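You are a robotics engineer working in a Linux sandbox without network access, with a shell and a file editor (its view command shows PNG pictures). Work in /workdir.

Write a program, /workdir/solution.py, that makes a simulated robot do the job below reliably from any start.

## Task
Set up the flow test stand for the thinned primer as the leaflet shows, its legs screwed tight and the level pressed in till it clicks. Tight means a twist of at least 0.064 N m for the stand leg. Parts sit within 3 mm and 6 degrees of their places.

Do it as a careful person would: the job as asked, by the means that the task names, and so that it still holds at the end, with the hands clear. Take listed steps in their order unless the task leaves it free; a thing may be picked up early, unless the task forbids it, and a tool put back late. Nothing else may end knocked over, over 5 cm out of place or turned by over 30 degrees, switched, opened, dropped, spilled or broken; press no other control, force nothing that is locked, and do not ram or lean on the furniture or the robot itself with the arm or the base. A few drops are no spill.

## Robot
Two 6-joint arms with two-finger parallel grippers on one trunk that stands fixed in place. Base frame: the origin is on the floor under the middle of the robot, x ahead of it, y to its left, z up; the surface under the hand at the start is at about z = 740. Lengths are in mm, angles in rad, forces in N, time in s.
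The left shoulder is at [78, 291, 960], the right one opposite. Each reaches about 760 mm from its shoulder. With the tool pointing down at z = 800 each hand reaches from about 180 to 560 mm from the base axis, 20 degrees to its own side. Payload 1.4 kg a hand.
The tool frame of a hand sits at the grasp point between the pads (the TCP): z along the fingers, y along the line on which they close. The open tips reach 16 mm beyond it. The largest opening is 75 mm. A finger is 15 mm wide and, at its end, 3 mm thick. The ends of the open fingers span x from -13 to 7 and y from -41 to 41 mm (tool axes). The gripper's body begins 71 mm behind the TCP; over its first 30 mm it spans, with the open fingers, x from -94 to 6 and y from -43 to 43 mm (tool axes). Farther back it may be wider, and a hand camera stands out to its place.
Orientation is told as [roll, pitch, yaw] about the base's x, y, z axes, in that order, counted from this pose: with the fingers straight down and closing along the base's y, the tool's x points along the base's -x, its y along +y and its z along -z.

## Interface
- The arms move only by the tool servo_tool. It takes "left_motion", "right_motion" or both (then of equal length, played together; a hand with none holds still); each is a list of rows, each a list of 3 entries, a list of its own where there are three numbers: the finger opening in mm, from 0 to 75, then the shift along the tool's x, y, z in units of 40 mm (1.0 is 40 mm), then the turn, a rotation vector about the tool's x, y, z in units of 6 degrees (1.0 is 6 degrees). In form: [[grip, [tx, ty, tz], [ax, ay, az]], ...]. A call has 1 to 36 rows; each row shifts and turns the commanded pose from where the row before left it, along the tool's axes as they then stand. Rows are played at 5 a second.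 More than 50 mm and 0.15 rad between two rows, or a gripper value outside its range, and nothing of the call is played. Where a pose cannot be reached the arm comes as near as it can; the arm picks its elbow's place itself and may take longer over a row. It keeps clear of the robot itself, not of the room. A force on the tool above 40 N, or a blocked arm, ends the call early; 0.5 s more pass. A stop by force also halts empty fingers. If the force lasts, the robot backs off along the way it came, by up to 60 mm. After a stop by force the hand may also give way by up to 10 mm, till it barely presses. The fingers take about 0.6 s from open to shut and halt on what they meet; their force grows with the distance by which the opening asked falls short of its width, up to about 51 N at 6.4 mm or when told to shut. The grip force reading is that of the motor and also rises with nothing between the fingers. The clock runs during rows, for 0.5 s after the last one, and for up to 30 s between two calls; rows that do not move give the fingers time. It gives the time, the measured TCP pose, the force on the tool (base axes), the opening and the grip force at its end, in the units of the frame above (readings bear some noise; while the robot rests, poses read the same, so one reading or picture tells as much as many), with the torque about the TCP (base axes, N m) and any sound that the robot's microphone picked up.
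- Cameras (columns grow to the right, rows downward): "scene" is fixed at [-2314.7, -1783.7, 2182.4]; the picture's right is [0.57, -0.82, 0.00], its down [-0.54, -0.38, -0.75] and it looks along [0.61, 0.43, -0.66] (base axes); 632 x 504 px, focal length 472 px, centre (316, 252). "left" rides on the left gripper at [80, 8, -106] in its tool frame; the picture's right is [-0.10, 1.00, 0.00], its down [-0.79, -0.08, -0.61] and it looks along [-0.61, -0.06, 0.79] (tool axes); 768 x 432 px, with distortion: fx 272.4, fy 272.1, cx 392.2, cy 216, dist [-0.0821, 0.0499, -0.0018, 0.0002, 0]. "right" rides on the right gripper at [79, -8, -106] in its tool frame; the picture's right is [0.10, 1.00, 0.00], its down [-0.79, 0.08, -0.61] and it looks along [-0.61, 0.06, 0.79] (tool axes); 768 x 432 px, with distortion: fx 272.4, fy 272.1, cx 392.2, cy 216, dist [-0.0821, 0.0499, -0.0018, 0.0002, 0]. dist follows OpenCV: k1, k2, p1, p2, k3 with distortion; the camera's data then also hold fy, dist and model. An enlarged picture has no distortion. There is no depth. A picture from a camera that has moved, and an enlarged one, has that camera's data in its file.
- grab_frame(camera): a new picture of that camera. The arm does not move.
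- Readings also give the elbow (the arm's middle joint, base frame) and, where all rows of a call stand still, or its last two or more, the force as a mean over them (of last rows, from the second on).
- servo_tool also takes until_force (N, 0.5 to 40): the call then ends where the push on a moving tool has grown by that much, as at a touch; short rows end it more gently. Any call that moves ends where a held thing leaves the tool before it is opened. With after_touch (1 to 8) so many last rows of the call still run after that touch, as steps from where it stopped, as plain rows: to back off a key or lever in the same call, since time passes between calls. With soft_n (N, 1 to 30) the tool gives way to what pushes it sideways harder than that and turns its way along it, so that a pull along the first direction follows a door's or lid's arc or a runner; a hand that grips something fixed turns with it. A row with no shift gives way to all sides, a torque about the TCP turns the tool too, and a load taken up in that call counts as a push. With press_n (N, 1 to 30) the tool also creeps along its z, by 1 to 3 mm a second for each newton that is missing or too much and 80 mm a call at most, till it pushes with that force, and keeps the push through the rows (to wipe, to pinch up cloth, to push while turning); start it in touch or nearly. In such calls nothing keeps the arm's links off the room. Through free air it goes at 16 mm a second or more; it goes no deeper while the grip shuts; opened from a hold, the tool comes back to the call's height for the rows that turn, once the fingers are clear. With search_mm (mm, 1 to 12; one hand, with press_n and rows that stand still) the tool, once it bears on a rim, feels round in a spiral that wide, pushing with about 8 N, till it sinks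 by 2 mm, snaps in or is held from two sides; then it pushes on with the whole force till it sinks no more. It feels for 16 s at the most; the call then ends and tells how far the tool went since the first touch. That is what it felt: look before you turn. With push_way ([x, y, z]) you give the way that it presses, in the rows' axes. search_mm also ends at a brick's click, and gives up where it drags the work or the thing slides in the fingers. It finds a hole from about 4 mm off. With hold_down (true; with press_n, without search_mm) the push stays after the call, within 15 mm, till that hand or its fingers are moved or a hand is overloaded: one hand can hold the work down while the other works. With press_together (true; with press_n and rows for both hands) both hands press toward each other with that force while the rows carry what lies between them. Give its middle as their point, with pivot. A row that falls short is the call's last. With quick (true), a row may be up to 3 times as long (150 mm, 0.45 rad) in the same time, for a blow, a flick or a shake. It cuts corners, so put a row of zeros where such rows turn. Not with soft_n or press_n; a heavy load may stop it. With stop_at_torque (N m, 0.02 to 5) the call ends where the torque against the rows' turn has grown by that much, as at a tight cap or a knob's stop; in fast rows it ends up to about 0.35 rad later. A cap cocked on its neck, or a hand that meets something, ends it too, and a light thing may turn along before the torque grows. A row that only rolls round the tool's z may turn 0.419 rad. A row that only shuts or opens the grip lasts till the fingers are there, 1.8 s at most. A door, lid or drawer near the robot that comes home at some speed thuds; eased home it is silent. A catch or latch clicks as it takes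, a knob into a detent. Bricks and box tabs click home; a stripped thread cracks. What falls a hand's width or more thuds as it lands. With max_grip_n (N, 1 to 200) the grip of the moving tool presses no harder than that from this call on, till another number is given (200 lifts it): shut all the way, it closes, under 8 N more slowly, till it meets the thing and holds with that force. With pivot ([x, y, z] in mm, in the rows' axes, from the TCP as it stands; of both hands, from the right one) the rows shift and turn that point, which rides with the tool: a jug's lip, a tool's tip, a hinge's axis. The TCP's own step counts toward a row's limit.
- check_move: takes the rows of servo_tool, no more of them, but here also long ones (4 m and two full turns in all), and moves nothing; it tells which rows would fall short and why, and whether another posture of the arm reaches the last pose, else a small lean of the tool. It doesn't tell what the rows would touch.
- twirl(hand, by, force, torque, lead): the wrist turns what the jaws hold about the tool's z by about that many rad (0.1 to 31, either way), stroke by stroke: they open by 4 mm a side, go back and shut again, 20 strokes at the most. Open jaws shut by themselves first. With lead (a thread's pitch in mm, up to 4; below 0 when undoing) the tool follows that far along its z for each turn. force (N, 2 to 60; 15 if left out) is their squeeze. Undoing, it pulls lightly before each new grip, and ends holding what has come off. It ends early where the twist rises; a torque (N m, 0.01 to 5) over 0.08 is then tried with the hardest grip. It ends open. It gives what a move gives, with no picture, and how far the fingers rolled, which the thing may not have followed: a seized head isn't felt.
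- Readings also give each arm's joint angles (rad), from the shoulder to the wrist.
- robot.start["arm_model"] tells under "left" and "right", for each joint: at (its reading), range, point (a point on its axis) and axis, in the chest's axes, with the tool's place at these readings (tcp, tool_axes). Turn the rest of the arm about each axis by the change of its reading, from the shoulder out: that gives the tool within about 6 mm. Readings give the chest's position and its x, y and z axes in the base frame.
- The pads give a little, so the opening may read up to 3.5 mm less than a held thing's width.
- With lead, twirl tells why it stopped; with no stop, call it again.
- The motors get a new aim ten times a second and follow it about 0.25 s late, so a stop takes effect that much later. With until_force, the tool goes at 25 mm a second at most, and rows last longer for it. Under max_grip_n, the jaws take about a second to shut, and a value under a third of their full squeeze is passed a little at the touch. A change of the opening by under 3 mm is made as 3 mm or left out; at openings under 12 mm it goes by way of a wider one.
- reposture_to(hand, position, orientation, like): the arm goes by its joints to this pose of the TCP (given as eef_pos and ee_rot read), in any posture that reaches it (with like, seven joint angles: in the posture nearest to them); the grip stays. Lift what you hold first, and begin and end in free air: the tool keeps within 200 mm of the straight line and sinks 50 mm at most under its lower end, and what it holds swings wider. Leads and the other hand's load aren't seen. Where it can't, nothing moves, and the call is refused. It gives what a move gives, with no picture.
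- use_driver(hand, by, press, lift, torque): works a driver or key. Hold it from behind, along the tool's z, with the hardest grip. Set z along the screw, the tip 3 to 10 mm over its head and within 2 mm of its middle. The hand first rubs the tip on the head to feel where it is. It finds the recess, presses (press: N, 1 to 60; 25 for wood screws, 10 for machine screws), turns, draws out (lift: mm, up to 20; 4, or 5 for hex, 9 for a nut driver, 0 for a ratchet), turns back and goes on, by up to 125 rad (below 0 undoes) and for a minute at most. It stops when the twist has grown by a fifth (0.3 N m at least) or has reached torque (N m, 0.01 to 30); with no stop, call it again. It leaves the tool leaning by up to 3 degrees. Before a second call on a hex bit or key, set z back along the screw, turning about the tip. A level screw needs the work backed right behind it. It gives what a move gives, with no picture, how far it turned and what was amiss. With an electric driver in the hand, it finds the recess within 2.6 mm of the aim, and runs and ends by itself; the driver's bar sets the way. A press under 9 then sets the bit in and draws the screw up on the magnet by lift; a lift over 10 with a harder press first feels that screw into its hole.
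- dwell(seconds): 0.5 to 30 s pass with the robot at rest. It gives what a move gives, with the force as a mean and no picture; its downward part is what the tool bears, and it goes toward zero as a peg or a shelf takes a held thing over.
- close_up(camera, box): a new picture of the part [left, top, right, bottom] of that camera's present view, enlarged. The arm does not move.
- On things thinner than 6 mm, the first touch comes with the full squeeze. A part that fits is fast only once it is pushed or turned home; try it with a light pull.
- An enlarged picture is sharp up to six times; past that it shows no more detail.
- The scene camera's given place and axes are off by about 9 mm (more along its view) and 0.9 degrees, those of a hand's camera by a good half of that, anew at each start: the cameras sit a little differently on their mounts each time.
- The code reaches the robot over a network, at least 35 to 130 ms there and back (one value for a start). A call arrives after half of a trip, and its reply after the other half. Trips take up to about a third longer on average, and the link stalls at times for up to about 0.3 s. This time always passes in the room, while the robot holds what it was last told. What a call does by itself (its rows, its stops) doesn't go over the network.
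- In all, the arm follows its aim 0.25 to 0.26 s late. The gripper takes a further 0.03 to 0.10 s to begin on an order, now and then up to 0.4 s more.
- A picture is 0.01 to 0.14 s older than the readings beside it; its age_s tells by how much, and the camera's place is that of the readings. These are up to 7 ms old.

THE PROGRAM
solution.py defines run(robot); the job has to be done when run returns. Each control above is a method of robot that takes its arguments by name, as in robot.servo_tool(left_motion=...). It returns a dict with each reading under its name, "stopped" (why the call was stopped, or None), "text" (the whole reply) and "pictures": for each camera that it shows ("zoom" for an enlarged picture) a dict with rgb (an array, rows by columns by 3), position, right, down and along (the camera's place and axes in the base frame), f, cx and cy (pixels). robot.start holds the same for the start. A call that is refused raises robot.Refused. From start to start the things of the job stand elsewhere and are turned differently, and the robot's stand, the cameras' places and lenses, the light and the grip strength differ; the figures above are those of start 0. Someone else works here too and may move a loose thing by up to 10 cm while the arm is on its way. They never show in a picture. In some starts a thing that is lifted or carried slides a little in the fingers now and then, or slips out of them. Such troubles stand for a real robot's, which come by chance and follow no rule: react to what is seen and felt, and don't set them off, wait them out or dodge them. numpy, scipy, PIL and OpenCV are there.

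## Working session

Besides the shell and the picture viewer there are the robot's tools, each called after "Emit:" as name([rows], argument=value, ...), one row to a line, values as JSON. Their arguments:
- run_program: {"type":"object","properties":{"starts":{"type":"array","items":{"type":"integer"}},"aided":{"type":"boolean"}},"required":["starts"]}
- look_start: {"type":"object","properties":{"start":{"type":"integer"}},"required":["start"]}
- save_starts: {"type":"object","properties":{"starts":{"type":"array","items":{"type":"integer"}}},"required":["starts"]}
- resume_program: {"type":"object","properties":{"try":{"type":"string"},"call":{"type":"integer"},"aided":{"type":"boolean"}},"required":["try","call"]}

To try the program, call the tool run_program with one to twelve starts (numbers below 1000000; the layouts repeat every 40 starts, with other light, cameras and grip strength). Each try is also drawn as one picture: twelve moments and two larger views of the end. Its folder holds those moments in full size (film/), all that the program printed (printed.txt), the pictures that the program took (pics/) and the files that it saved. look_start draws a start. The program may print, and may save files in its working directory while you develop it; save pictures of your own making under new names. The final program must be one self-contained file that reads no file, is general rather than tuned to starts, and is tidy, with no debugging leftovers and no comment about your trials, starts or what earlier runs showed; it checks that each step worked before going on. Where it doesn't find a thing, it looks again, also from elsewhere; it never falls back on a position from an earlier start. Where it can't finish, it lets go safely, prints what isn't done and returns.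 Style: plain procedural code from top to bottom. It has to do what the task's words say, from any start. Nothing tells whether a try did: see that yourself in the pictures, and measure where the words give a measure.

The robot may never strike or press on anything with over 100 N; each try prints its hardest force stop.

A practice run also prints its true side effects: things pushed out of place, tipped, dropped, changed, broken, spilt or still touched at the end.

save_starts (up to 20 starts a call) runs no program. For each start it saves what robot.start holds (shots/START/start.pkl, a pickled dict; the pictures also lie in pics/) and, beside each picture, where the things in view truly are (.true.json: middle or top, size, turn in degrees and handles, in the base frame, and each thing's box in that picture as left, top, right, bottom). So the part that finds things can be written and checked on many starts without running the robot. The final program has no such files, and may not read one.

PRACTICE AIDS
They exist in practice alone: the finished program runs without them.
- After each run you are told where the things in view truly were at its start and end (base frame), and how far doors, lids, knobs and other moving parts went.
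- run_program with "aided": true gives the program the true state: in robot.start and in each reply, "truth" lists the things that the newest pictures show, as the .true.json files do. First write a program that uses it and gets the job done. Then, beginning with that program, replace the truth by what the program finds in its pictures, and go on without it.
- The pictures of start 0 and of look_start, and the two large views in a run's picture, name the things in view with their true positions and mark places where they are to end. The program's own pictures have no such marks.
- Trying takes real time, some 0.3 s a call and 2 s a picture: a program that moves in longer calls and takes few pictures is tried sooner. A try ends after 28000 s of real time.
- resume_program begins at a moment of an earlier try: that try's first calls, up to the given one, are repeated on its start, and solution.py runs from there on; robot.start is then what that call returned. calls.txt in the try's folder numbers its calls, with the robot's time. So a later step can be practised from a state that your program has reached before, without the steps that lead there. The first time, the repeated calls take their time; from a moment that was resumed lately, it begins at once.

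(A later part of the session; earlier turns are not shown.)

```bash
cd /workdir; cat src/50_seeing.py src/55_planning.py
```

```text
# ---------------------------------------------------------------- pictures, and fitting drawings to their edges

FULL_VIEW = (0, 0, 768, 432)


def snap(hand, box=FULL_VIEW):
    """A picture of a part of the hand camera's view."""
    shot = STATE["robot"].close_up(camera=hand, box=[int(round(side)) for side in box])["pictures"]["zoom"]
    return develop(hand, shot)


def develop(hand, shot):
    arm = ARMS[hand]
    if "lens" not in arm:
        T = shift(*shot["position"])
        T[:3, :3] = Rotation.from_matrix(np.c_[shot["right"], shot["down"], shot["along"]]).as_matrix()
        arm["lens"] = inv(links(hand, arm["q"])[6]) @ T
    tones = cv2.GaussianBlur(np.sqrt(shot["rgb"].astype(np.float32) + 4), (0, 0), 0.8)
    grain = np.median(norm(tones[::3, 2::3] - tones[::3, :-2:3][:, :tones[0, 2::3].shape[0]], axis=2)) / 2
    T = tool(hand)
    return dict(hand=hand, rgb=shot["rgb"], tones=tones, faint=0.1 + 1.5 * grain, f=shot["f"],
                middle=np.array([shot["cx"], shot["cy"]]) - 0.5, size=np.array(tones.shape[1::-1]),
                cam=T @ arm["lens"], gap=arm["gap"], others=forearm(other(hand)))


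def project(pic, points):
    """Pixels and depths of points."""
    own = (points - pic["cam"][:3, 3]) @ pic["cam"][:3, :3]
    return own[..., :2] / np.maximum(own[..., 2:], 1e-3) * pic["f"] + pic["middle"], own[..., 2]


def framed(pic, points, border=3):
    pixels, depth = project(pic, points)
    return (depth > 15) & (pixels > border).all(-1) & (pixels < pic["size"] - 1 - border).all(-1)


def in_the_way(pic):
    """The parts of the robot that may hide things in this picture."""
    hand = gripper(pic["cam"] @ inv(ARMS[pic["hand"]]["lens"]), pic["gap"] - 0.8)
    hand[0]["solids"] = PALM
    for finger in hand[1:]:
        finger["T"] = finger["T"] @ shift(0.4, 0, 0.4) @ np.diag([1.03, 1.12, 1, 1])
    return hand + pic["others"]


def edges(things, pic, blockers, stride=4.0):
    """Points and directions of the things' edges that the picture shows."""
    eye, found = pic["cam"][:3, 3], [np.zeros((0, 6))]
    for thing in things:
        own_eye = carry(inv(thing["T"]), eye)[0]
        curves = []
        for solid in thing["solids"]:
            if solid["drawn"]:
                away = norm((solid["low"] + solid["high"]) / 2 - own_eye)
                curves += outline(solid, own_eye, max(0.8, stride * away / pic["f"]))
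        if curves:
            E = np.vstack(curves)
            found.append(np.c_[carry(thing["T"], E[:, :3]), E[:, 3:] @ thing["T"][:3, :3].T])
    E = np.vstack(found)
    E = E[framed(pic, E[:, :3])]
    return E[~hidden(blockers, eye, E[:, :3])]


def crossings(pic, pixels, normals, reach):
    """Offsets and strengths of the four best edges that cross each normal."""
    offsets = np.arange(-reach - 1, reach + 1.01, 0.5)
    sideways = normals[:, None, ::-1] * [1.5, -1.5]
    grid = pixels[:, None] + offsets[:, None] * normals[:, None]
    a, b, c = (cv2.remap(pic["tones"], (grid + side * sideways).astype(np.float32), None, cv2.INTER_LINEAR,
                         borderMode=cv2.BORDER_REPLICATE) for side in (-1, 0, 1))
    mean, slant = (a + b + c) / 3, (c - a)[:, 2:-2] / 3
    rise = mean[:, 2:] - mean[:, :-2]
    rise = np.sqrt(np.einsum("ijk,ijk->ij", rise, rise))
    peaks = (rise[:, 1:-1] > rise[:, :-2]) & (rise[:, 1:-1] >= rise[:, 2:])
    peaks = peaks * (rise[:, 1:-1] - 1.2 * np.sqrt(np.einsum("ijk,ijk->ij", slant, slant)))
    best, row = np.argsort(-peaks, axis=1)[:, :4], np.arange(len(pixels))[:, None]
    a, b, c = (rise[row, best + i] for i in range(3))
    strength = np.clip(peaks[row, best] / pic["faint"] - 0.5, 0, None)
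    return (offsets[best + 2] + np.clip(0.25 * (a - c) / np.minimum(a - 2 * b + c, -1e-6), -0.3, 0.3),
            strength / (strength + 1))


def measure(pic, E, about, doubt):
    """How edge points move in the picture with a step, and where edges truly lie; in units of tolerance."""
    pixels, depth = project(pic, E[:, :3])
    ahead = project(pic, E[:, :3] + 0.1 * E[:, 3:])[0] - pixels
    normals = ahead[:, ::-1] * [1, -1] / (norm(ahead, axis=1)[:, None] + 1e-9)
    scale = (pic["f"] / depth)[:, None]
    push = np.c_[normals, -np.sum(normals * (pixels - pic["middle"]), 1) / pic["f"]] @ pic["cam"][:3, :3].T * scale
    J = np.c_[push, np.cross(E[:, :3] - about, push)]
    wander = np.sqrt(np.percentile(np.einsum("ij,jk,ik->i", J, doubt, J), 80))
    offsets, strength = crossings(pic, pixels, normals, round(np.clip(2.5 * wander + 2, 3, 36)))
    tolerance = np.hypot(0.6, 0.13 * scale)
    return J / tolerance, offsets / tolerance, strength


def best_step(J, offsets, strength, expected, prior, doubt, tries):
    """The step that lays most edge points on edges, sought from many beginnings."""
    def match(steps, width, rows=slice(None)):
        miss = (offsets[rows] - (steps @ J[rows].T)[..., None]).astype(np.float32) / np.float32(width)
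        return strength[rows] / (1 + miss * miss) ** 2

    known = inv(prior)
    wander = np.sqrt(np.mean(np.einsum("ij,jk,ik->i", J, doubt, J)))
    steps = np.zeros((1, 6))
    if tries > 1:
        few = DICE.permutation(len(J))[:200]
        steps = DICE.normal(size=(60 * tries, 6)) @ np.linalg.cholesky(doubt).T * DICE.uniform(0.3, 1.4, (60 * tries, 1))
        merit = match(steps, 1.5 + 0.2 * wander, few).max(2).sum(1)
        steps = np.vstack([np.zeros(6), steps[np.argsort(-merit)[:tries]]])
    squares = (J[:, :, None] * J[:, None]).reshape(-1, 36)
    worth = 0.25 / max(1.0, len(J) / 500) ** 0.5
    for width in np.geomspace(2 + 0.25 * wander, 1.5, 7):
        weights = match(steps, width) ** 2
        target = (weights * offsets).sum(2) / (weights.sum(2) + 1e-12)
        weight = np.sqrt(weights.max(2)) * worth * (1.5 / width) ** 2
        sure = (weight @ squares).reshape(-1, 6, 6)
        steps = np.linalg.solve(sure + known, ((weight * target) @ J + known @ expected)[..., None])[..., 0]
    fits = match(steps, 1.5).max(2)
    i = np.argmax(worth * fits.sum(1) - 0.5 * np.einsum("ij,jk,ik->i", steps - expected, known, steps - expected))
    return steps[i], sure[i], fits[i].mean()


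def fit(things, pics, prior, about, blockers, rounds=3, tries=12, stride=4.0):
    """The motion that lays the things' edges on the pictures' edges, its information, the fit's quality and size."""
    total, sure, quality, count = np.eye(4), np.zeros((6, 6)), 0.0, 0
    doubt = prior
    for turn in range(rounds):
        moved = [dict(thing, T=total @ thing["T"]) for thing in things]
        pivot = carry(total, about)[0]
        found = [(pic, edges(moved, pic, blockers(pic, moved), stride)) for pic in pics]
        found = [measure(pic, E, pivot, doubt) for pic, E in found if len(E)]
        count = sum(len(f[0]) for f in found)
        if count < 15:
            return total, np.zeros((6, 6)), 0.0, count
        expected = step_between(total @ shift(*about), shift(*about))
        step, sure, quality = best_step(*(np.vstack(f) for f in zip(*found)), expected, prior, doubt,
                                        tries if turn < rounds - 1 else 1)
        total = motion(step, pivot) @ total
        doubt = inv(sure / 30 + 4 * inv(doubt))
    return total, sure, quality, count


def scenery(*but):
    return [thing for name, thing in THINGS.items() if name not in but]


def find_lens(hand, pics):
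    """Finds the camera's true place on the hand from the fingers' outline."""
    arm = ARMS[hand]
    for prior in (spread(5, 0.006), spread(1, 0.004)):
        pics = [dict(pic, cam=arm["lens"]) for pic in pics]
        fingers = [dict(finger, solids=[FINGER_EDGES]) for finger in gripper(np.eye(4), pics[0]["gap"])[1:]]
        T, _, quality, _ = fit(fingers, pics, prior, arm["lens"][:3, 3], lambda pic, moved: [], 4, 30, 3.0)
        arm["lens"] = inv(T) @ arm["lens"]
    return quality


def locate(pics, rounds=3, tries=8):
    """Finds where the pictures of one hand were taken from, by the fixed things that they show."""
    hand = pics[0]["hand"]
    arm, T = ARMS[hand], tool(hand)
    for pic in pics:
        pic["cam"] = T @ arm["lens"]
    marks = [thing for thing in THINGS.values() if thing.get("fixed")]
    rest = [thing for thing in THINGS.values() if not thing.get("fixed")]
    fixed, sure, quality, count = fit(marks, pics, tool_doubt(hand), T[:3, 3],
                                      lambda pic, moved: moved + rest + in_the_way(pic), rounds, tries, 5.0)
    if quality < 0.25 or count < 60:
        return 0.0
    seen = inv(fixed) @ T
    for pic in pics:
        pic["cam"] = seen @ arm["lens"]
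    STATE["sightings"].append((hand, arm["q"], pushing(hand), seen, inv(sure + inv(spread(30, 0.2)))))
    calibrate()
    arm["miss"] = arm["q"], step_between(true_links(hand, arm["q"], pushing(hand))[6], seen)
    return quality


def fit_part(part, pics, prior, known, about=None, tries=12):
    """The part's pose that fits the pictures best, and how well it fits."""
    about = carry(part["T"], part["middle"])[0] if about is None else about
    moved, _, quality, _ = fit([part], pics, prior, about,
                               lambda pic, moved: moved + known + in_the_way(pic), 4, tries, 4.0)
    return moved @ part["T"], quality


# ---------------------------------------------------------------- keeping clear of things

TIP_SKIN = skin(FINGER[:3], 4.5)
ROOT_SKIN = skin(FINGER[3:], 8)
BODY_SKINS = [skin(PALM[:1], 10), skin(PALM[1:], 18), skin(CAMERA, 14)]
ARM_BONES = [(1, np.array([[264.0, 0, 0]]), 55), (2, np.linspace((60, 0, 50), (200, 0, 60), 4), 50),
             (3, np.array([[0.0, 0, 0], [74, 0, 0], [74, 0, 50]]), 52)]


def obstacles(hand, *but):
    return scenery(*but) + forearm(other(hand)) + [dict(solids=CHEST, T=STATE["base"])]


def elbow_room(hand, q, gap, things, enough):
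    """How far the fingertips, and the rest of the hand and arm, keep from the things at each set of joint angles."""
    frames = true_links(hand, q)
    T = frames[6]
    fingers = [T @ np.diag([1, side, 1, 1]) @ shift(0, gap / 2, 0) for side in (1, -1)]
    tips = [clearance(F, TIP_SKIN, things, enough[0]) for F in fingers]
    body = ([clearance(F, ROOT_SKIN, things, enough[1]) for F in fingers]
            + [clearance(T, points, things, enough[1] + 1) - 1 for points in BODY_SKINS]
            + [clearance(frames[link], points, things, enough[1] + r) - r for link, points, r in ARM_BONES])
    return np.min(tips, 0), np.min(body, 0)


def leeway(hand, q, things):
    """How far the arm and what it holds keep from the things at each set of joint angles, and where the tool is."""
    arm = ARMS[hand]
    T = true_links(hand, q)[6]
    least = np.minimum(*elbow_room(hand, q, arm["gap"], things, (30, 30)))
    if arm["holds"]:
        name, grasp = arm["holds"]
        least = np.minimum(least, clearance(T @ grasp, THINGS[name]["skin"], things, 30))
    return least, T[:, :3, 3]


def travel(hand, goal, speed=36.0):
    """Takes the tool to a pose by a way that keeps clear of everything."""
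    arm = ARMS[hand]
    things = obstacles(hand, *(arm["holds"] or ())[:1])
    start, end = arm["q"], true_joints(hand, goal)[0]
    (first, last), (here, there) = leeway(hand, np.array([start, end]), things)

    def narrowest(a, b):
        """The least leeway on a stretch, not counting the closeness that its ends bring with them."""
        key = a.tobytes() + b.tobytes()
        if key not in known:
            least, places = leeway(hand, np.linspace(a, b, 3 + int(np.abs(a - b).max() / 0.04)), things)
            excused = np.minimum(first + 0.15 * norm(places - here, axis=1), last + 0.15 * norm(places - there, axis=1))
            known[key] = np.where(least < excused - 2, least, 30).min()
        return known[key]

    def stations(T):
        inward = carry(STATE["base"], SHOULDERS[hand])[0] - T[:3, 3]
        inward = inward * [1, 1, 0] / norm(inward[:2])
        poses = [T] + [shift(*(up * Z + back * inward)) @ T @ shift(0, 0, -out)
                       for up in (0, 50, 110, 180, 260) for back, out in ((0, 0), (0, 50), (70, 0), (150, 0))][1:]
        q, room = true_joints(hand, np.array(poses))
        return q[1:][room[1:] > 0.03]

    known, home = {}, true_joints(hand, rest_pose(hand))[0]
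    ways = [[start, a, b, end] for a in [start, *stations(tool(hand))] for b in [end, *stations(goal)]]
    ways += [[a, b, home, c, d] for a, b, c, d in ways]
    ways.sort(key=lambda way: norm(np.diff(way, axis=0) * [2, 2, 1.5, 1, 1, 0.5], axis=1).sum())
    for margin, pace in ((26, speed), (14, speed / 2), (5, speed / 3)):
        for way in ways:
            stretches = [(a, b) for a, b in zip(way, way[1:]) if a is not b]
            if all(narrowest(a, b) > margin for a, b in stretches[:1] + stretches[:0:-1]):
                return follow(hand, [b for a, b in stretches], pace)
    raise Trouble(f"the {hand} arm finds no free way")


def park(*hands):
    """Takes the hands out of each other's way, to where they overlook the bench."""
    for hand in hands:
        if norm(WEIGHTS * step_between(tool(hand), rest_pose(hand))) > 25:
            travel(hand, rest_pose(hand))


def rest_pose(hand):
    side = 1 if hand == "left" else -1
    return STATE["base"] @ hand_pose(280, side * 270, 1030, 0.1, 0.0)


# ---------------------------------------------------------------- choosing grips

PAD = hull([(x, y, z) for x, z in ((5.5, 14.5), (-3.5, 14.5), (-27, -11), (5.5, -11)) for y in (-50, 50)])
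HEADINGS = spin(2, np.radians(np.arange(0, 360, 15)))


def grips(zones, ways=(0,), headings=HEADINGS[:1]):
    """Tool frames in a part's frame, by the finger gap, with how well each holds.

    A zone is a line along the part's axis, midway between the fingers: its place in the part's frame,
    its lower and upper end, the heading of the hand, and the width between the fingers.
    The ways are the tilts of the part (degrees) for which the hand comes from above.
    """
    found = {}
    for (x, y, low, high, heading, width), way in product(zones, np.radians(ways)):
        zone = shift(x, y, (low + high) / 2) @ spin(2, heading) @ spin(1, -way)
        half = (high - low) / 2
        lines = carry(spin(1, way), [(side, 0, z) for side in (-2, 2) for z in np.arange(0.25 - half, half, 0.5)])
        top = abs(np.cos(way)) * half
        for pitch, depth in product(np.radians(np.arange(-30, 71, 10)), (6.5, 10, 17) if top > 1 else (4.5, 8, 14)):
            G = hand_pose(0, 0, 0, pitch, 0)
            tries = shift(np.arange(-22.0, 23), 0, top - depth - carry(G, PAD["corners"])[:, 2].min()) @ G
            inside = distance(PAD, carry(inv(tries), lines).reshape(-1, 3)).reshape(len(tries), 2, -1)
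            touch = np.clip(-inside, 0, 1.5).sum(2).min(1) / 3
            deep = carry(inv(tries), (0, 0, top - 3))[:, 0, 2] < -4
            i = np.argmax(np.convolve(np.minimum(touch, 14) - 9 * deep, [1, 2, 3, 2, 1], "same"))
            if touch[i] > 3:
                found.setdefault(width, []).extend((H @ zone @ tries[i], min(touch[i], 12) / 6) for H in headings)
    return {width: tuple(np.array(column) for column in zip(*rows)) for width, rows in found.items()}


def slanted_grips(part):
    """Pinches across a small part with the hand far forward and rolled, so that its camera clears the bench."""
    points, found = carry(part["T"], skin(part["solids"], 2)), {}
    for pitch, heading, roll in product(range(45, 76, 5), range(-45, 46, 15), range(-70, 71, 10)):
        T = hand_pose(0, 0, 0, np.radians(pitch), np.radians(heading)) @ spin(2, np.radians(roll))
        own = points @ T[:3, :3]
        a, b = (own[side * own[:, 1] > (side * own[:, 1]).max() - 0.4].mean(0) for side in (1, -1))
        if norm((a - b)[::2]) < 0.4 * (a - b)[1]:
            found.setdefault(round((a - b)[1]), []).extend(
                (inv(part["T"]) @ T @ shift(*(a + b) / 2 - (-1, 0, ahead)), 1 - ahead / 5) for ahead in (4, 8))
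    return {width: tuple(np.array(column) for column in zip(*rows)) for width, rows in found.items()}


def backed(T, height):
    """Tool frames drawn back upward, the way that the open fingers come to a part."""
    way = Z - T[..., 2:3, 1] * T[..., :3, 1]
    way = height * way / (norm(way, axis=-1, keepdims=True) + 1e-9)
    return shift(*np.moveaxis(way, -1, 0)) @ T


def rate(hand, T, gap, things, heights=(0, 14, 32, 55), slack=0.0):
    """How well the hand can stand at each pose and come to it from above; -99 where it cannot."""
    shape, T = T.shape[:-2], T.reshape(-1, 4, 4)
    good = np.flatnonzero((T[:, 2, 2] < 0.2) & (np.abs(T[:, 2, 1]) < 0.55 + 0.3 * slack))
    worst = np.ones((3, len(T)))
    for height in heights:
        room = true_joints(hand, backed(T[good], height))[1]
        worst[0, good] = np.minimum(worst[0, good], room / 0.3)
        good = good[room > 0.06 - 0.02 * slack]
    for height in heights:
        if len(good):
            tips, body = elbow_room(hand, true_joints(hand, backed(T[good], height))[0], gap, things, (3.5, 15))
            worst[1:, good] = np.minimum(worst[1:, good], [(tips + slack) / (3.5 + slack), (body + slack) / (15 + slack)])
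            good = good[(tips + slack > 0.8) & (body + slack > 3)]
    wrist = true_joints(hand, T[good])[0][:, 4:]
    merit = np.full(len(T), -99.0)
    merit[good] = (np.sqrt(worst[:, good]).sum(0) * 1.5 - 0.8 * (tilt(T[good]) - 2.75) ** 2
                   - 2 * T[good, 2, 1] ** 2 - wrist ** 2 @ [0.2, 0.05])
    return merit.reshape(shape)


def turns_of(part):
    """The turns that leave a part as it is."""
    return HEADINGS if part["round"] else np.eye(4)[None]


def chances(name, T, spare=8, slack=0.0, choice=None):
    """For each hand and grip in turn: how well it takes or leaves the part at this pose, and the tool in its frame."""
    part, merits, tools = THINGS[name], [], []
    for hand, (width, (G, hold)) in product(HANDS, (choice or part["grips"]).items()):
        G = G[None] if choice else turns_of(part)[:, None] @ G
        merit = rate(hand, T @ G, width + spare, obstacles(hand, name) + [dict(part, T=T)], slack=slack) + hold / 2
        merits.append(merit.max(0))
        tools += [dict(hand=hand, width=width, grip=G[turn, i]) for i, turn in enumerate(merit.argmax(0))]
    return np.concatenate(merits) + STATE["whim"] * DICE.normal(size=len(tools)) / 3, tools


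def any_grip(name):
    """The best way to get hold of a part that is hard to get at."""
    part = THINGS[name]
    for spare, slack, slanted in ((8, 0, False), (5, 1, False), (7, 1, True), (5, 2.5, False), (5, 2.5, True)):
        if not slanted or part["size"] < 20:
            merits, tools = chances(name, part["T"], spare, slack, slanted_grips(part) if slanted else None)
            if merits.max() > -20:
                return tools[merits.argmax()]
    raise Trouble(f"no hand can get at the {name}")


def resting(part, x, y, heading, lean, floor=0.0):
    """A part's frame where it rests with its middle over a point, leaning toward the heading."""
    T = spin(2, heading) @ spin(1, lean) @ shift(*-part["middle"])
    return shift(x, y, floor - carry(T, part["skin"])[..., 2].min(-1)) @ T


def free_spots(name):
    """Places on the bench with room for a part and the hand, the handiest first."""
    x, y = np.meshgrid(np.arange(-190, 250, 20.0), np.arange(-370, 380, 20.0))
    spots = shift(x.ravel(), y.ravel(), 4)
    size = norm(THINGS[name]["skin"] - THINGS[name]["middle"], axis=1).max()
    room = clearance(spots, np.array([[0, 0, 0], [0, 0, 20.0]]), scenery(name, "room"), size + 60) - size
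    spots = spots[room > 15, :3, 3]
    merit = (room[room > 15] - 0.2 * norm(spots - carry(STATE["base"], (340, 0, 740)), axis=1)
             + 10 * STATE["whim"] * DICE.normal(size=len(spots)))
    for _ in range(4):
        spot = spots[merit.argmax()]
        merit[norm(spots - spot, axis=1) < 110] -= 1000
        yield spot[:2]


def next_move(name, goals):
    """The first move of the best way to bring a part to one of the goals, with up to two stops in between."""
    part = THINGS[name]
    first, tools = chances(name, part["T"])
    ends = np.array([chances(name, goal)[0] - 0.4 * i for i, goal in enumerate(goals)])
    last = ends.max(0)
    if (first + last).max() > 0:
        best = (first + last).argmax()
        return dict(tools[best], goal=goals[ends[:, best].argmax()], final=True)
    if min(first.max(), last.max()) < -20:
        return None
    stops, merits = [], []
    for x, y in free_spots(name):
        for lean in np.radians(part["stops"]):
            for heading in np.radians(np.arange(0, 360, 30) if lean or not part["round"] else [0]):
                stops.append(resting(part, x, y, heading, lean))
                merits.append(chances(name, stops[-1])[0])
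        M = np.array(merits)
        there, onward = (M + first).max(1), (M + last).max(1)
        between = (M[:, None] + M).max(2)
        ways = np.minimum(there, np.maximum(onward, np.minimum(between, onward).max(1) - 4))
        if ways.max() > 6:
            break
    if ways.max() < -4:
        return None
    best = np.argmax(ways + 0.1 * (there + np.maximum(onward, 0)))
    return dict(tools[(M[best] + first).argmax()], goal=stops[best], final=False)
```

```bash
cd /workdir; cat src/58_parts.py src/60_finding.py
```

```text
# ---------------------------------------------------------------- the loose parts

# Colours as hue, width of hue, least and most saturation, and most brightness.
SHINY, GREY, BLACK = (0, 181, 0, 1, 1), (0, 181, 0, 0.33, 1), (0, 181, 0, 0.5, 0.17)
RED, YELLOW, LIME = (3, 17, 0.5, 1, 1), (45, 20, 0.42, 1, 1), (70, 18, 0.4, 1, 1)
BRASS, BLUE, BROWN = (37, 19, 0.42, 1, 1), (212, 25, 0.3, 1, 1), (25, 20, 0.3, 1, 1)


def part(solids, colour, marks=(), is_round=True, **more):
    """A part with its colour, and with marks of other colours: each a colour and points on its surface."""
    points = skin(solids, 7)
    middle = Z * points[:, 2].max() / 2
    return dict(more, solids=solids, skin=points, middle=middle, size=norm(points - middle, axis=1).max(),
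                colour=colour, marks=marks, round=is_round)


def patch(x, y, z, r):
    return np.array([(x + r * np.cos(a), y + r * np.sin(a), z) for a in np.arange(12) * np.pi / 6])


ANY_WAY = (0, 90, 180, 270)
SIDEWAYS = (np.pi / 2, -np.pi / 2)
WATCH_SIDES = ([(x, 0, 3, 14.5, way, 44) for x in (-17, 0, 17) for way in (0, np.pi)]
               + [(0, y, 3, 14.5, way, 60) for y in (-9, 0, 9) for way in SIDEWAYS])

# Each part: the squeeze that it needs, the tilts (degrees) at which it rests, those at which it may be set down.
PARTS = {
    "leaflet": part(LEAFLET, GREY, is_round=False, rests=[0], hints=[(240.0, 0, 130)]),
    "ring": part(RING, BLACK, [(BRASS, patch(*SOCKET, 10.8, 7.5))], False, force=200, rests=[0], stops=[0],
                 hints=[(*RING_PEG, 24.0)],
                 grips=grips([(46, 0, 0, 8, way, 44) for way in SIDEWAYS], headings=HEADINGS)),
    "leg": part(LEG, SHINY, force=30, rests=[0, 89], stops=[0, 89], hints=[(*peg, 68.0) for peg in LEG_PEGS],
                grips=grips([(0, 0, 81, 110, 0, 18)], ANY_WAY)),
    "sieve": part(SIEVE, RED, force=15, rests=[0, 12, 53, 90, 180], stops=[0, 53, 90],
                  grips=grips([(0, 0, 12, 28, 0, 58)], ANY_WAY)),
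    "stopwatch": part(WATCH, YELLOW, [(RED, patch(-16, 10, 18.1, 2.5))], False, force=25, rests=[0], stops=[0],
                      grips=grips(WATCH_SIDES)),
    "cup": part(CUP, GREY, force=30, rests=[0, 48, 82, 180], stops=[48, 82],
                grips=grips([(0, 0, 50, 66, 0, 58)], ANY_WAY)),
    "beaker": part(BEAKER, GREY, force=15, rests=[0, 90, 180], stops=[0, 90],
                   grips=grips([(0, 0, 40, 60, 0, 52)] + [(25, 0, 44, 60, way, 2) for way in SIDEWAYS], ANY_WAY)),
    "level": part(LEVEL, BRASS, [(LIME, patch(0, 0, 21.1, 6.5))], force=25, rests=[0, 50, 90, 180], stops=[90, 110],
                  grips=grips([(0, 0, 8.5, 20.5, 0, 22)], ANY_WAY)),
}
LOOSE = ["leaflet", "sieve", "stopwatch", "ring", "leg 1", "leg 2", "leg 3", "beaker", "cup", "level"]


# ---------------------------------------------------------------- finding the bench and the things on it

def tint(pic, colour):
    """Where the picture has that colour."""
    if colour not in pic:
        rgb = cv2.GaussianBlur(pic["rgb"].astype(np.float32) / 255, (0, 0), 0.8)
        h, s, v = np.moveaxis(cv2.cvtColor(rgb, cv2.COLOR_RGB2HSV), 2, 0)
        hue, width, least, most, light = colour
        s = s * (s * v > 0.07)
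        pic[colour] = np.float32((np.abs((h - hue + 180) % 360 - 180) < width) & (least <= s) & (s <= most) & (v <= light))
    return pic[colour]


def lookup(pic, image, points):
    """The image's values where the points appear."""
    u, v = np.moveaxis(np.clip(project(pic, points)[0].round(), 0, pic["size"] - 1).astype(int), -1, 0)
    return image[v, u] * framed(pic, points, 0)


def find_bench(pics):
    """Puts the bench frame roughly in place by the blue plate and the brown boards beside it."""
    x, y = np.meshgrid(np.arange(-100, 1200, 8.0), np.arange(-900, 900, 8.0), indexing="ij")
    ground = carry(STATE["base"], np.stack([x, y, 748 + 0 * x], -1))
    blue, brown = (np.mean([lookup(pic, tint(pic, colour), ground) for pic in pics], 0) for colour in (BLUE, BROWN))
    u, v = np.meshgrid(*[np.arange(-344, 345, 8.0)] * 2, indexing="ij")

    def stamp(solids, turn):
        own = carry(spin(2, -turn), np.stack([u, v, 5 + 0 * u], -1)).reshape(-1, 3)
        d = np.min([distance(dict(s, planes=s["planes"][s["planes"][:, 2] == 0]), own) for s in solids], 0)
        return np.select([d < 0, d < 25], [1, -0.5]).reshape(u.shape).astype(np.float32)

    best = (0, None)
    for turn in np.radians(np.arange(-90, 91, 4)):
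        merit = (cv2.filter2D(blue, -1, stamp(BASE_PLATE[:1], turn))
                 + 0.3 * cv2.filter2D(brown, -1, stamp([LEG_TRAY[0], HOLDER_STRIP[0]], turn)))
        i = np.unravel_index(merit.argmax(), merit.shape)
        if merit[i] > best[0]:
            best = merit[i], shift(x[i], y[i], 740) @ spin(2, turn)
    if best[0] < 120:
        return False
    STATE["base"] = inv(best[1])
    STATE["errors"][:] = 0
    STATE["doubt"] = np.diag(np.r_[12, 12, 4, 0.002, 0.002, 0.04, ERRORS[6:]] ** 2)
    STATE["sightings"].clear()
    for name, solids in (("plate", BASE_PLATE), ("leg tray", LEG_TRAY), ("holders", HOLDER_STRIP),
                         ("gun tray", GUN_TRAY)):
        THINGS[name] = dict(solids=solids, T=np.eye(4), fixed=True, board=True)
    THINGS.update(room=dict(solids=ROOM, T=np.eye(4)), gun=dict(solids=SPRAY_GUN, T=np.eye(4)))
    return True


def ridges(tones, faint):
    """How clearly an edge passes each pixel, for eight directions of its normal."""
    dx, dy = (cv2.Sobel(tones, -1, *order, scale=0.125) for order in ((1, 0), (0, 1)))
    rises = np.array([norm(dx * np.cos(a) + dy * np.sin(a), axis=2) for a in np.arange(8) * np.pi / 8], np.float32)
    strength = np.clip((rises - 1.5 * np.roll(rises, 4, 0)) / np.float32(faint) - 0.5, 0, None)
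    return strength / (strength + 1.5)


def covered(pic, things):
    """Where in the picture the things are."""
    u, v = np.meshgrid(*(np.arange(1.5, n, 4) for n in pic["size"]))
    rays = np.stack([u - pic["middle"][0], v - pic["middle"][1], pic["f"] + 0 * u], -1) * 1500 / pic["f"]
    mask = hidden(things, pic["cam"][:3, 3], carry(pic["cam"], rays.reshape(-1, 3))).reshape(u.shape)
    return cv2.dilate(cv2.resize(mask.astype(np.float32), tuple(pic["size"])), np.ones((5, 5)))


def off_boards(pic):
    """Where the picture shows none of the boards, and where none of their edges."""
    if "plain" not in pic:
        boards = [thing for thing in THINGS.values() if "board" in thing]
        pic["plain"] = 1 - covered(pic, boards), np.ones(pic["size"][::-1], np.float32)
        for pixel in project(pic, edges(boards, pic, boards, 1.5)[:, :3])[0]:
            cv2.circle(pic["plain"][1], pixel.round().astype(int), 2, 0.0, -1)
    return pic["plain"]


def spots(part, pics, known):
    """Points in space at which the pictures show something like the part that no known thing accounts for."""
    size = part["size"]
    x0, x1, y0, y1 = BENCH_TOP
    grid = np.stack(np.meshgrid(np.arange(x0, x1 - 100, min(size / 2.5, 12)), np.arange(y0, y1, min(size / 2.5, 12)),
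                                [12.0, 28, 48, 72, 105, 140]), -1).reshape(-1, 3)
    votes, voices = np.zeros(len(grid)), np.full(len(grid), 0.6)
    for pic in pics:
        eye, robot = pic["cam"][:3, 3], in_the_way(pic)
        bare, unlined = off_boards(pic)
        clear = unlined * (1 - covered(pic, [thing for thing in known if "board" not in thing] + robot))
        like = cv2.blur(tint(pic, part["colour"]), (3, 3))
        if part["colour"] not in (RED, BLACK):
            like *= cv2.dilate(unlined * ridges(pic["tones"], pic["faint"]).max(0), np.ones((5, 5))) * (0.6 + 0.4 * bare)
        like += sum(2 * tint(pic, colour) for colour, _ in part["marks"])
        rows = np.flatnonzero(framed(pic, grid))
        rows = rows[~hidden(known + robot, eye, grid[rows])]
        for total, image in ((votes, like * clear), (voices, clear)):
            total[rows] += lookup(pic, cv2.GaussianBlur(image, (0, 0), 0.5 * min(size, 50) * pic["f"] / eye[2]), grid[rows])
    merit = votes / voices * (1 - grid[:, 2] / 400)
    while merit.max() > 0.04:
        spot = grid[merit.argmax()]
        yield spot
        merit[norm((grid - spot) * [1, 1, 0.6], axis=1) < min(1.2 * size, 45)] = 0


def aimed(pic, part, spot, known):
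    """What a picture tells around a spot, as seen straight on: eight layers of edges, then one for each colour."""
    eye = pic["cam"][:3, 3]
    ahead = (spot - eye) / norm(spot - eye)
    right = np.cross(pic["cam"][:3, 1], ahead)
    right /= norm(right)
    pace = max(part["size"] / 26, 0.6)
    view = dict(cam=shift(*eye), f=norm(spot - eye) / pace, middle=np.array([64, 64]), size=np.array([128, 128]))
    view["cam"][:3, :3] = np.c_[right, np.cross(ahead, right), ahead]
    u, v = np.meshgrid(*[np.arange(-64, 64) * pace] * 2)
    plane = spot + u[..., None] * right + v[..., None] * view["cam"][:3, 1]
    before = (eye + (plane[::2, ::2] - eye) * (1 - 0.3 * part["size"] / norm(spot - eye))).reshape(-1, 3)
    shown = framed(pic, before) & ~hidden(known + in_the_way(pic), eye, before)
    shown = cv2.erode(cv2.resize(shown.reshape(64, 64).astype(np.float32), (128, 128)), np.ones((3, 3)))
    pixels = project(pic, plane)[0].astype(np.float32)
    detail = pic["f"] / view["f"]

    def warped(image):
        return cv2.remap(cv2.GaussianBlur(image, (0, 0), 0.4 * detail), pixels, None, cv2.INTER_LINEAR,
                         borderMode=cv2.BORDER_REPLICATE)

    bare, unlined = off_boards(pic)
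    lines = ridges(warped(pic["tones"]), 0.5 * pic["faint"] * min(detail, 1))
    lines = np.array([cv2.blur(cv2.dilate(layer, np.ones((2, 2))), (2, 2), anchor=(0, 0)) for layer in lines])
    usual = np.array([cv2.GaussianBlur(layer, (0, 0), 6) for layer in lines])
    lines = (lines - 0.08 - (usual + usual.mean(0)) / 2) * (warped(unlined) if detail < 3 else 1)
    own = tint(pic, part["colour"])
    colours = [warped((part["colour"] not in (SHINY, GREY)) * 0.4 * own * bare - 0.6 * (1 - own))]
    colours += [warped(tint(pic, colour)) - 0.3 for colour, _ in part["marks"]]
    return dict(view, layers=(np.concatenate([lines, colours]) * shown).ravel(), shown=shown[44:84, 44:84].mean(),
                worth=shown[44:84, 44:84].mean() * min(detail, 1.5))


def likeness(part, T, view, offsets):
    """How much the view looks like the part at this pose, shifted by each of the offsets."""
    thing = dict(part, T=T)
    E = edges([thing], view, [thing], 4.0)
    pixels = project(view, E[:, :3])[0]
    du, dv = (project(view, E[:, :3] + 0.1 * E[:, 3:])[0] - pixels).T
    paint = [carry(T, part["middle"] + 0.9 * (part["skin"][::len(part["skin"]) // 25] - part["middle"]))]
    for _, points in part["marks"]:
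        points = carry(T, points)
        paint.append(points[~hidden([thing], view["cam"][:3, 3], points)])
    layers = [np.round(np.arctan2(du, -dv) * 8 / np.pi) % 8] + [[8 + i] * len(p) for i, p in enumerate(paint)]
    cells = np.concatenate(layers) * 128 ** 2 + np.vstack([pixels, project(view, np.vstack(paint))[0]]).round() @ [1, 128]
    middle = carry(T, part["middle"])
    moves = (project(view, middle + offsets)[0] - project(view, middle)[0]).round() @ [1, 128]
    return view["layers"].take((cells + moves[:, None]).astype(int), mode="clip").sum(1)


def views_of(part, spot, pics, known):
    """The best four views of a spot."""
    views = [aimed(pic, part, spot, known) for pic in pics if framed(pic, spot[None], -40)[0]]
    return sorted(views, key=lambda view: -view["worth"])[:4]


def poses_at(part, spot, views, leans):
    """For each tilt, the pose near a spot that looks most like the part; the best first."""
    steps = np.arange(-9, 10) * max(part["size"] / 16, 1.2)
    found = []
    for lean in np.radians(leans):
        headings = np.arange(0, 360, 15) if np.sin(lean) > 0.01 or not part["round"] else [0]
        for T in resting(part, *spot[:2], np.radians(headings), lean):
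            floors = spot[2] - carry(T, part["middle"])[0, 2] + np.arange(-12, 13, 6)
            offsets = np.stack(np.meshgrid(steps, steps, np.r_[0, 3, 6, 12, 18, floors[floors > 20]]), -1).reshape(-1, 3)
            merit = sum(likeness(part, T, view, offsets) for view in views) - 0.3 * np.minimum(offsets[:, 2], 30)
            found.append((merit.max(), lean, shift(*offsets[merit.argmax()]) @ T))
    found.sort(key=lambda pose: -pose[0])
    return [pose for i, pose in enumerate(found) if sum(better[1] == pose[1] for better in found[:i]) < 2]


def settled(part, T):
    """The pose made true to the way that the part rests, where it comes close to that."""
    middle, leans = carry(T, part["middle"])[0], np.radians(part["rests"])
    error = leans[np.abs(leans - tilt(T)).argmin()] - tilt(T)
    heading = spin(2, np.arctan2(T[1, 2], T[0, 2]))
    if abs(error) < 0.06:
        T = motion(np.r_[0, 0, 0, error * heading[:3, 1]], middle) @ T
    if part["round"]:
        T = shift(*T[:3, 3]) @ heading @ spin(1, tilt(T))
    points = carry(T, part["skin"])
    floors = [thing for thing in THINGS.values() if "skin" not in thing]
    gap = clearance(np.eye(4)[None], points[points[:, 2] < points[:, 2].min() + 1.5], floors, 10)[0]
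    return shift(0, 0, -gap * (abs(gap) < 4.5)) @ T


def proof(part, pics, known, prior):
    """How sure it is that the part stands near its pose, and that pose as fitted to the pictures."""
    T, quality = fit_part(part, pics, prior, known, tries=6)
    views = views_of(part, carry(T, part["middle"])[0], pics, known)
    return max(sum(likeness(part, T, view, np.zeros((1, 3)))[0] for view in views), 0) * (quality - 0.15), T


def best_pose(part, spot, pics, known, leans):
    """How sure it is that the part lies near a spot, and its pose there."""
    views = views_of(part, spot, pics, known)
    poses = poses_at(part, spot, views, leans) if views else []
    prior = spread(max(part["size"] / 20, 2), 0.1)
    return max([proof(dict(part, T=T), pics, known, prior) for merit, _, T in poses[:4]
                if merit > max(0.6 * poses[0][0], 5)], key=lambda pose: pose[0], default=(0.0, shift(*spot)))
```

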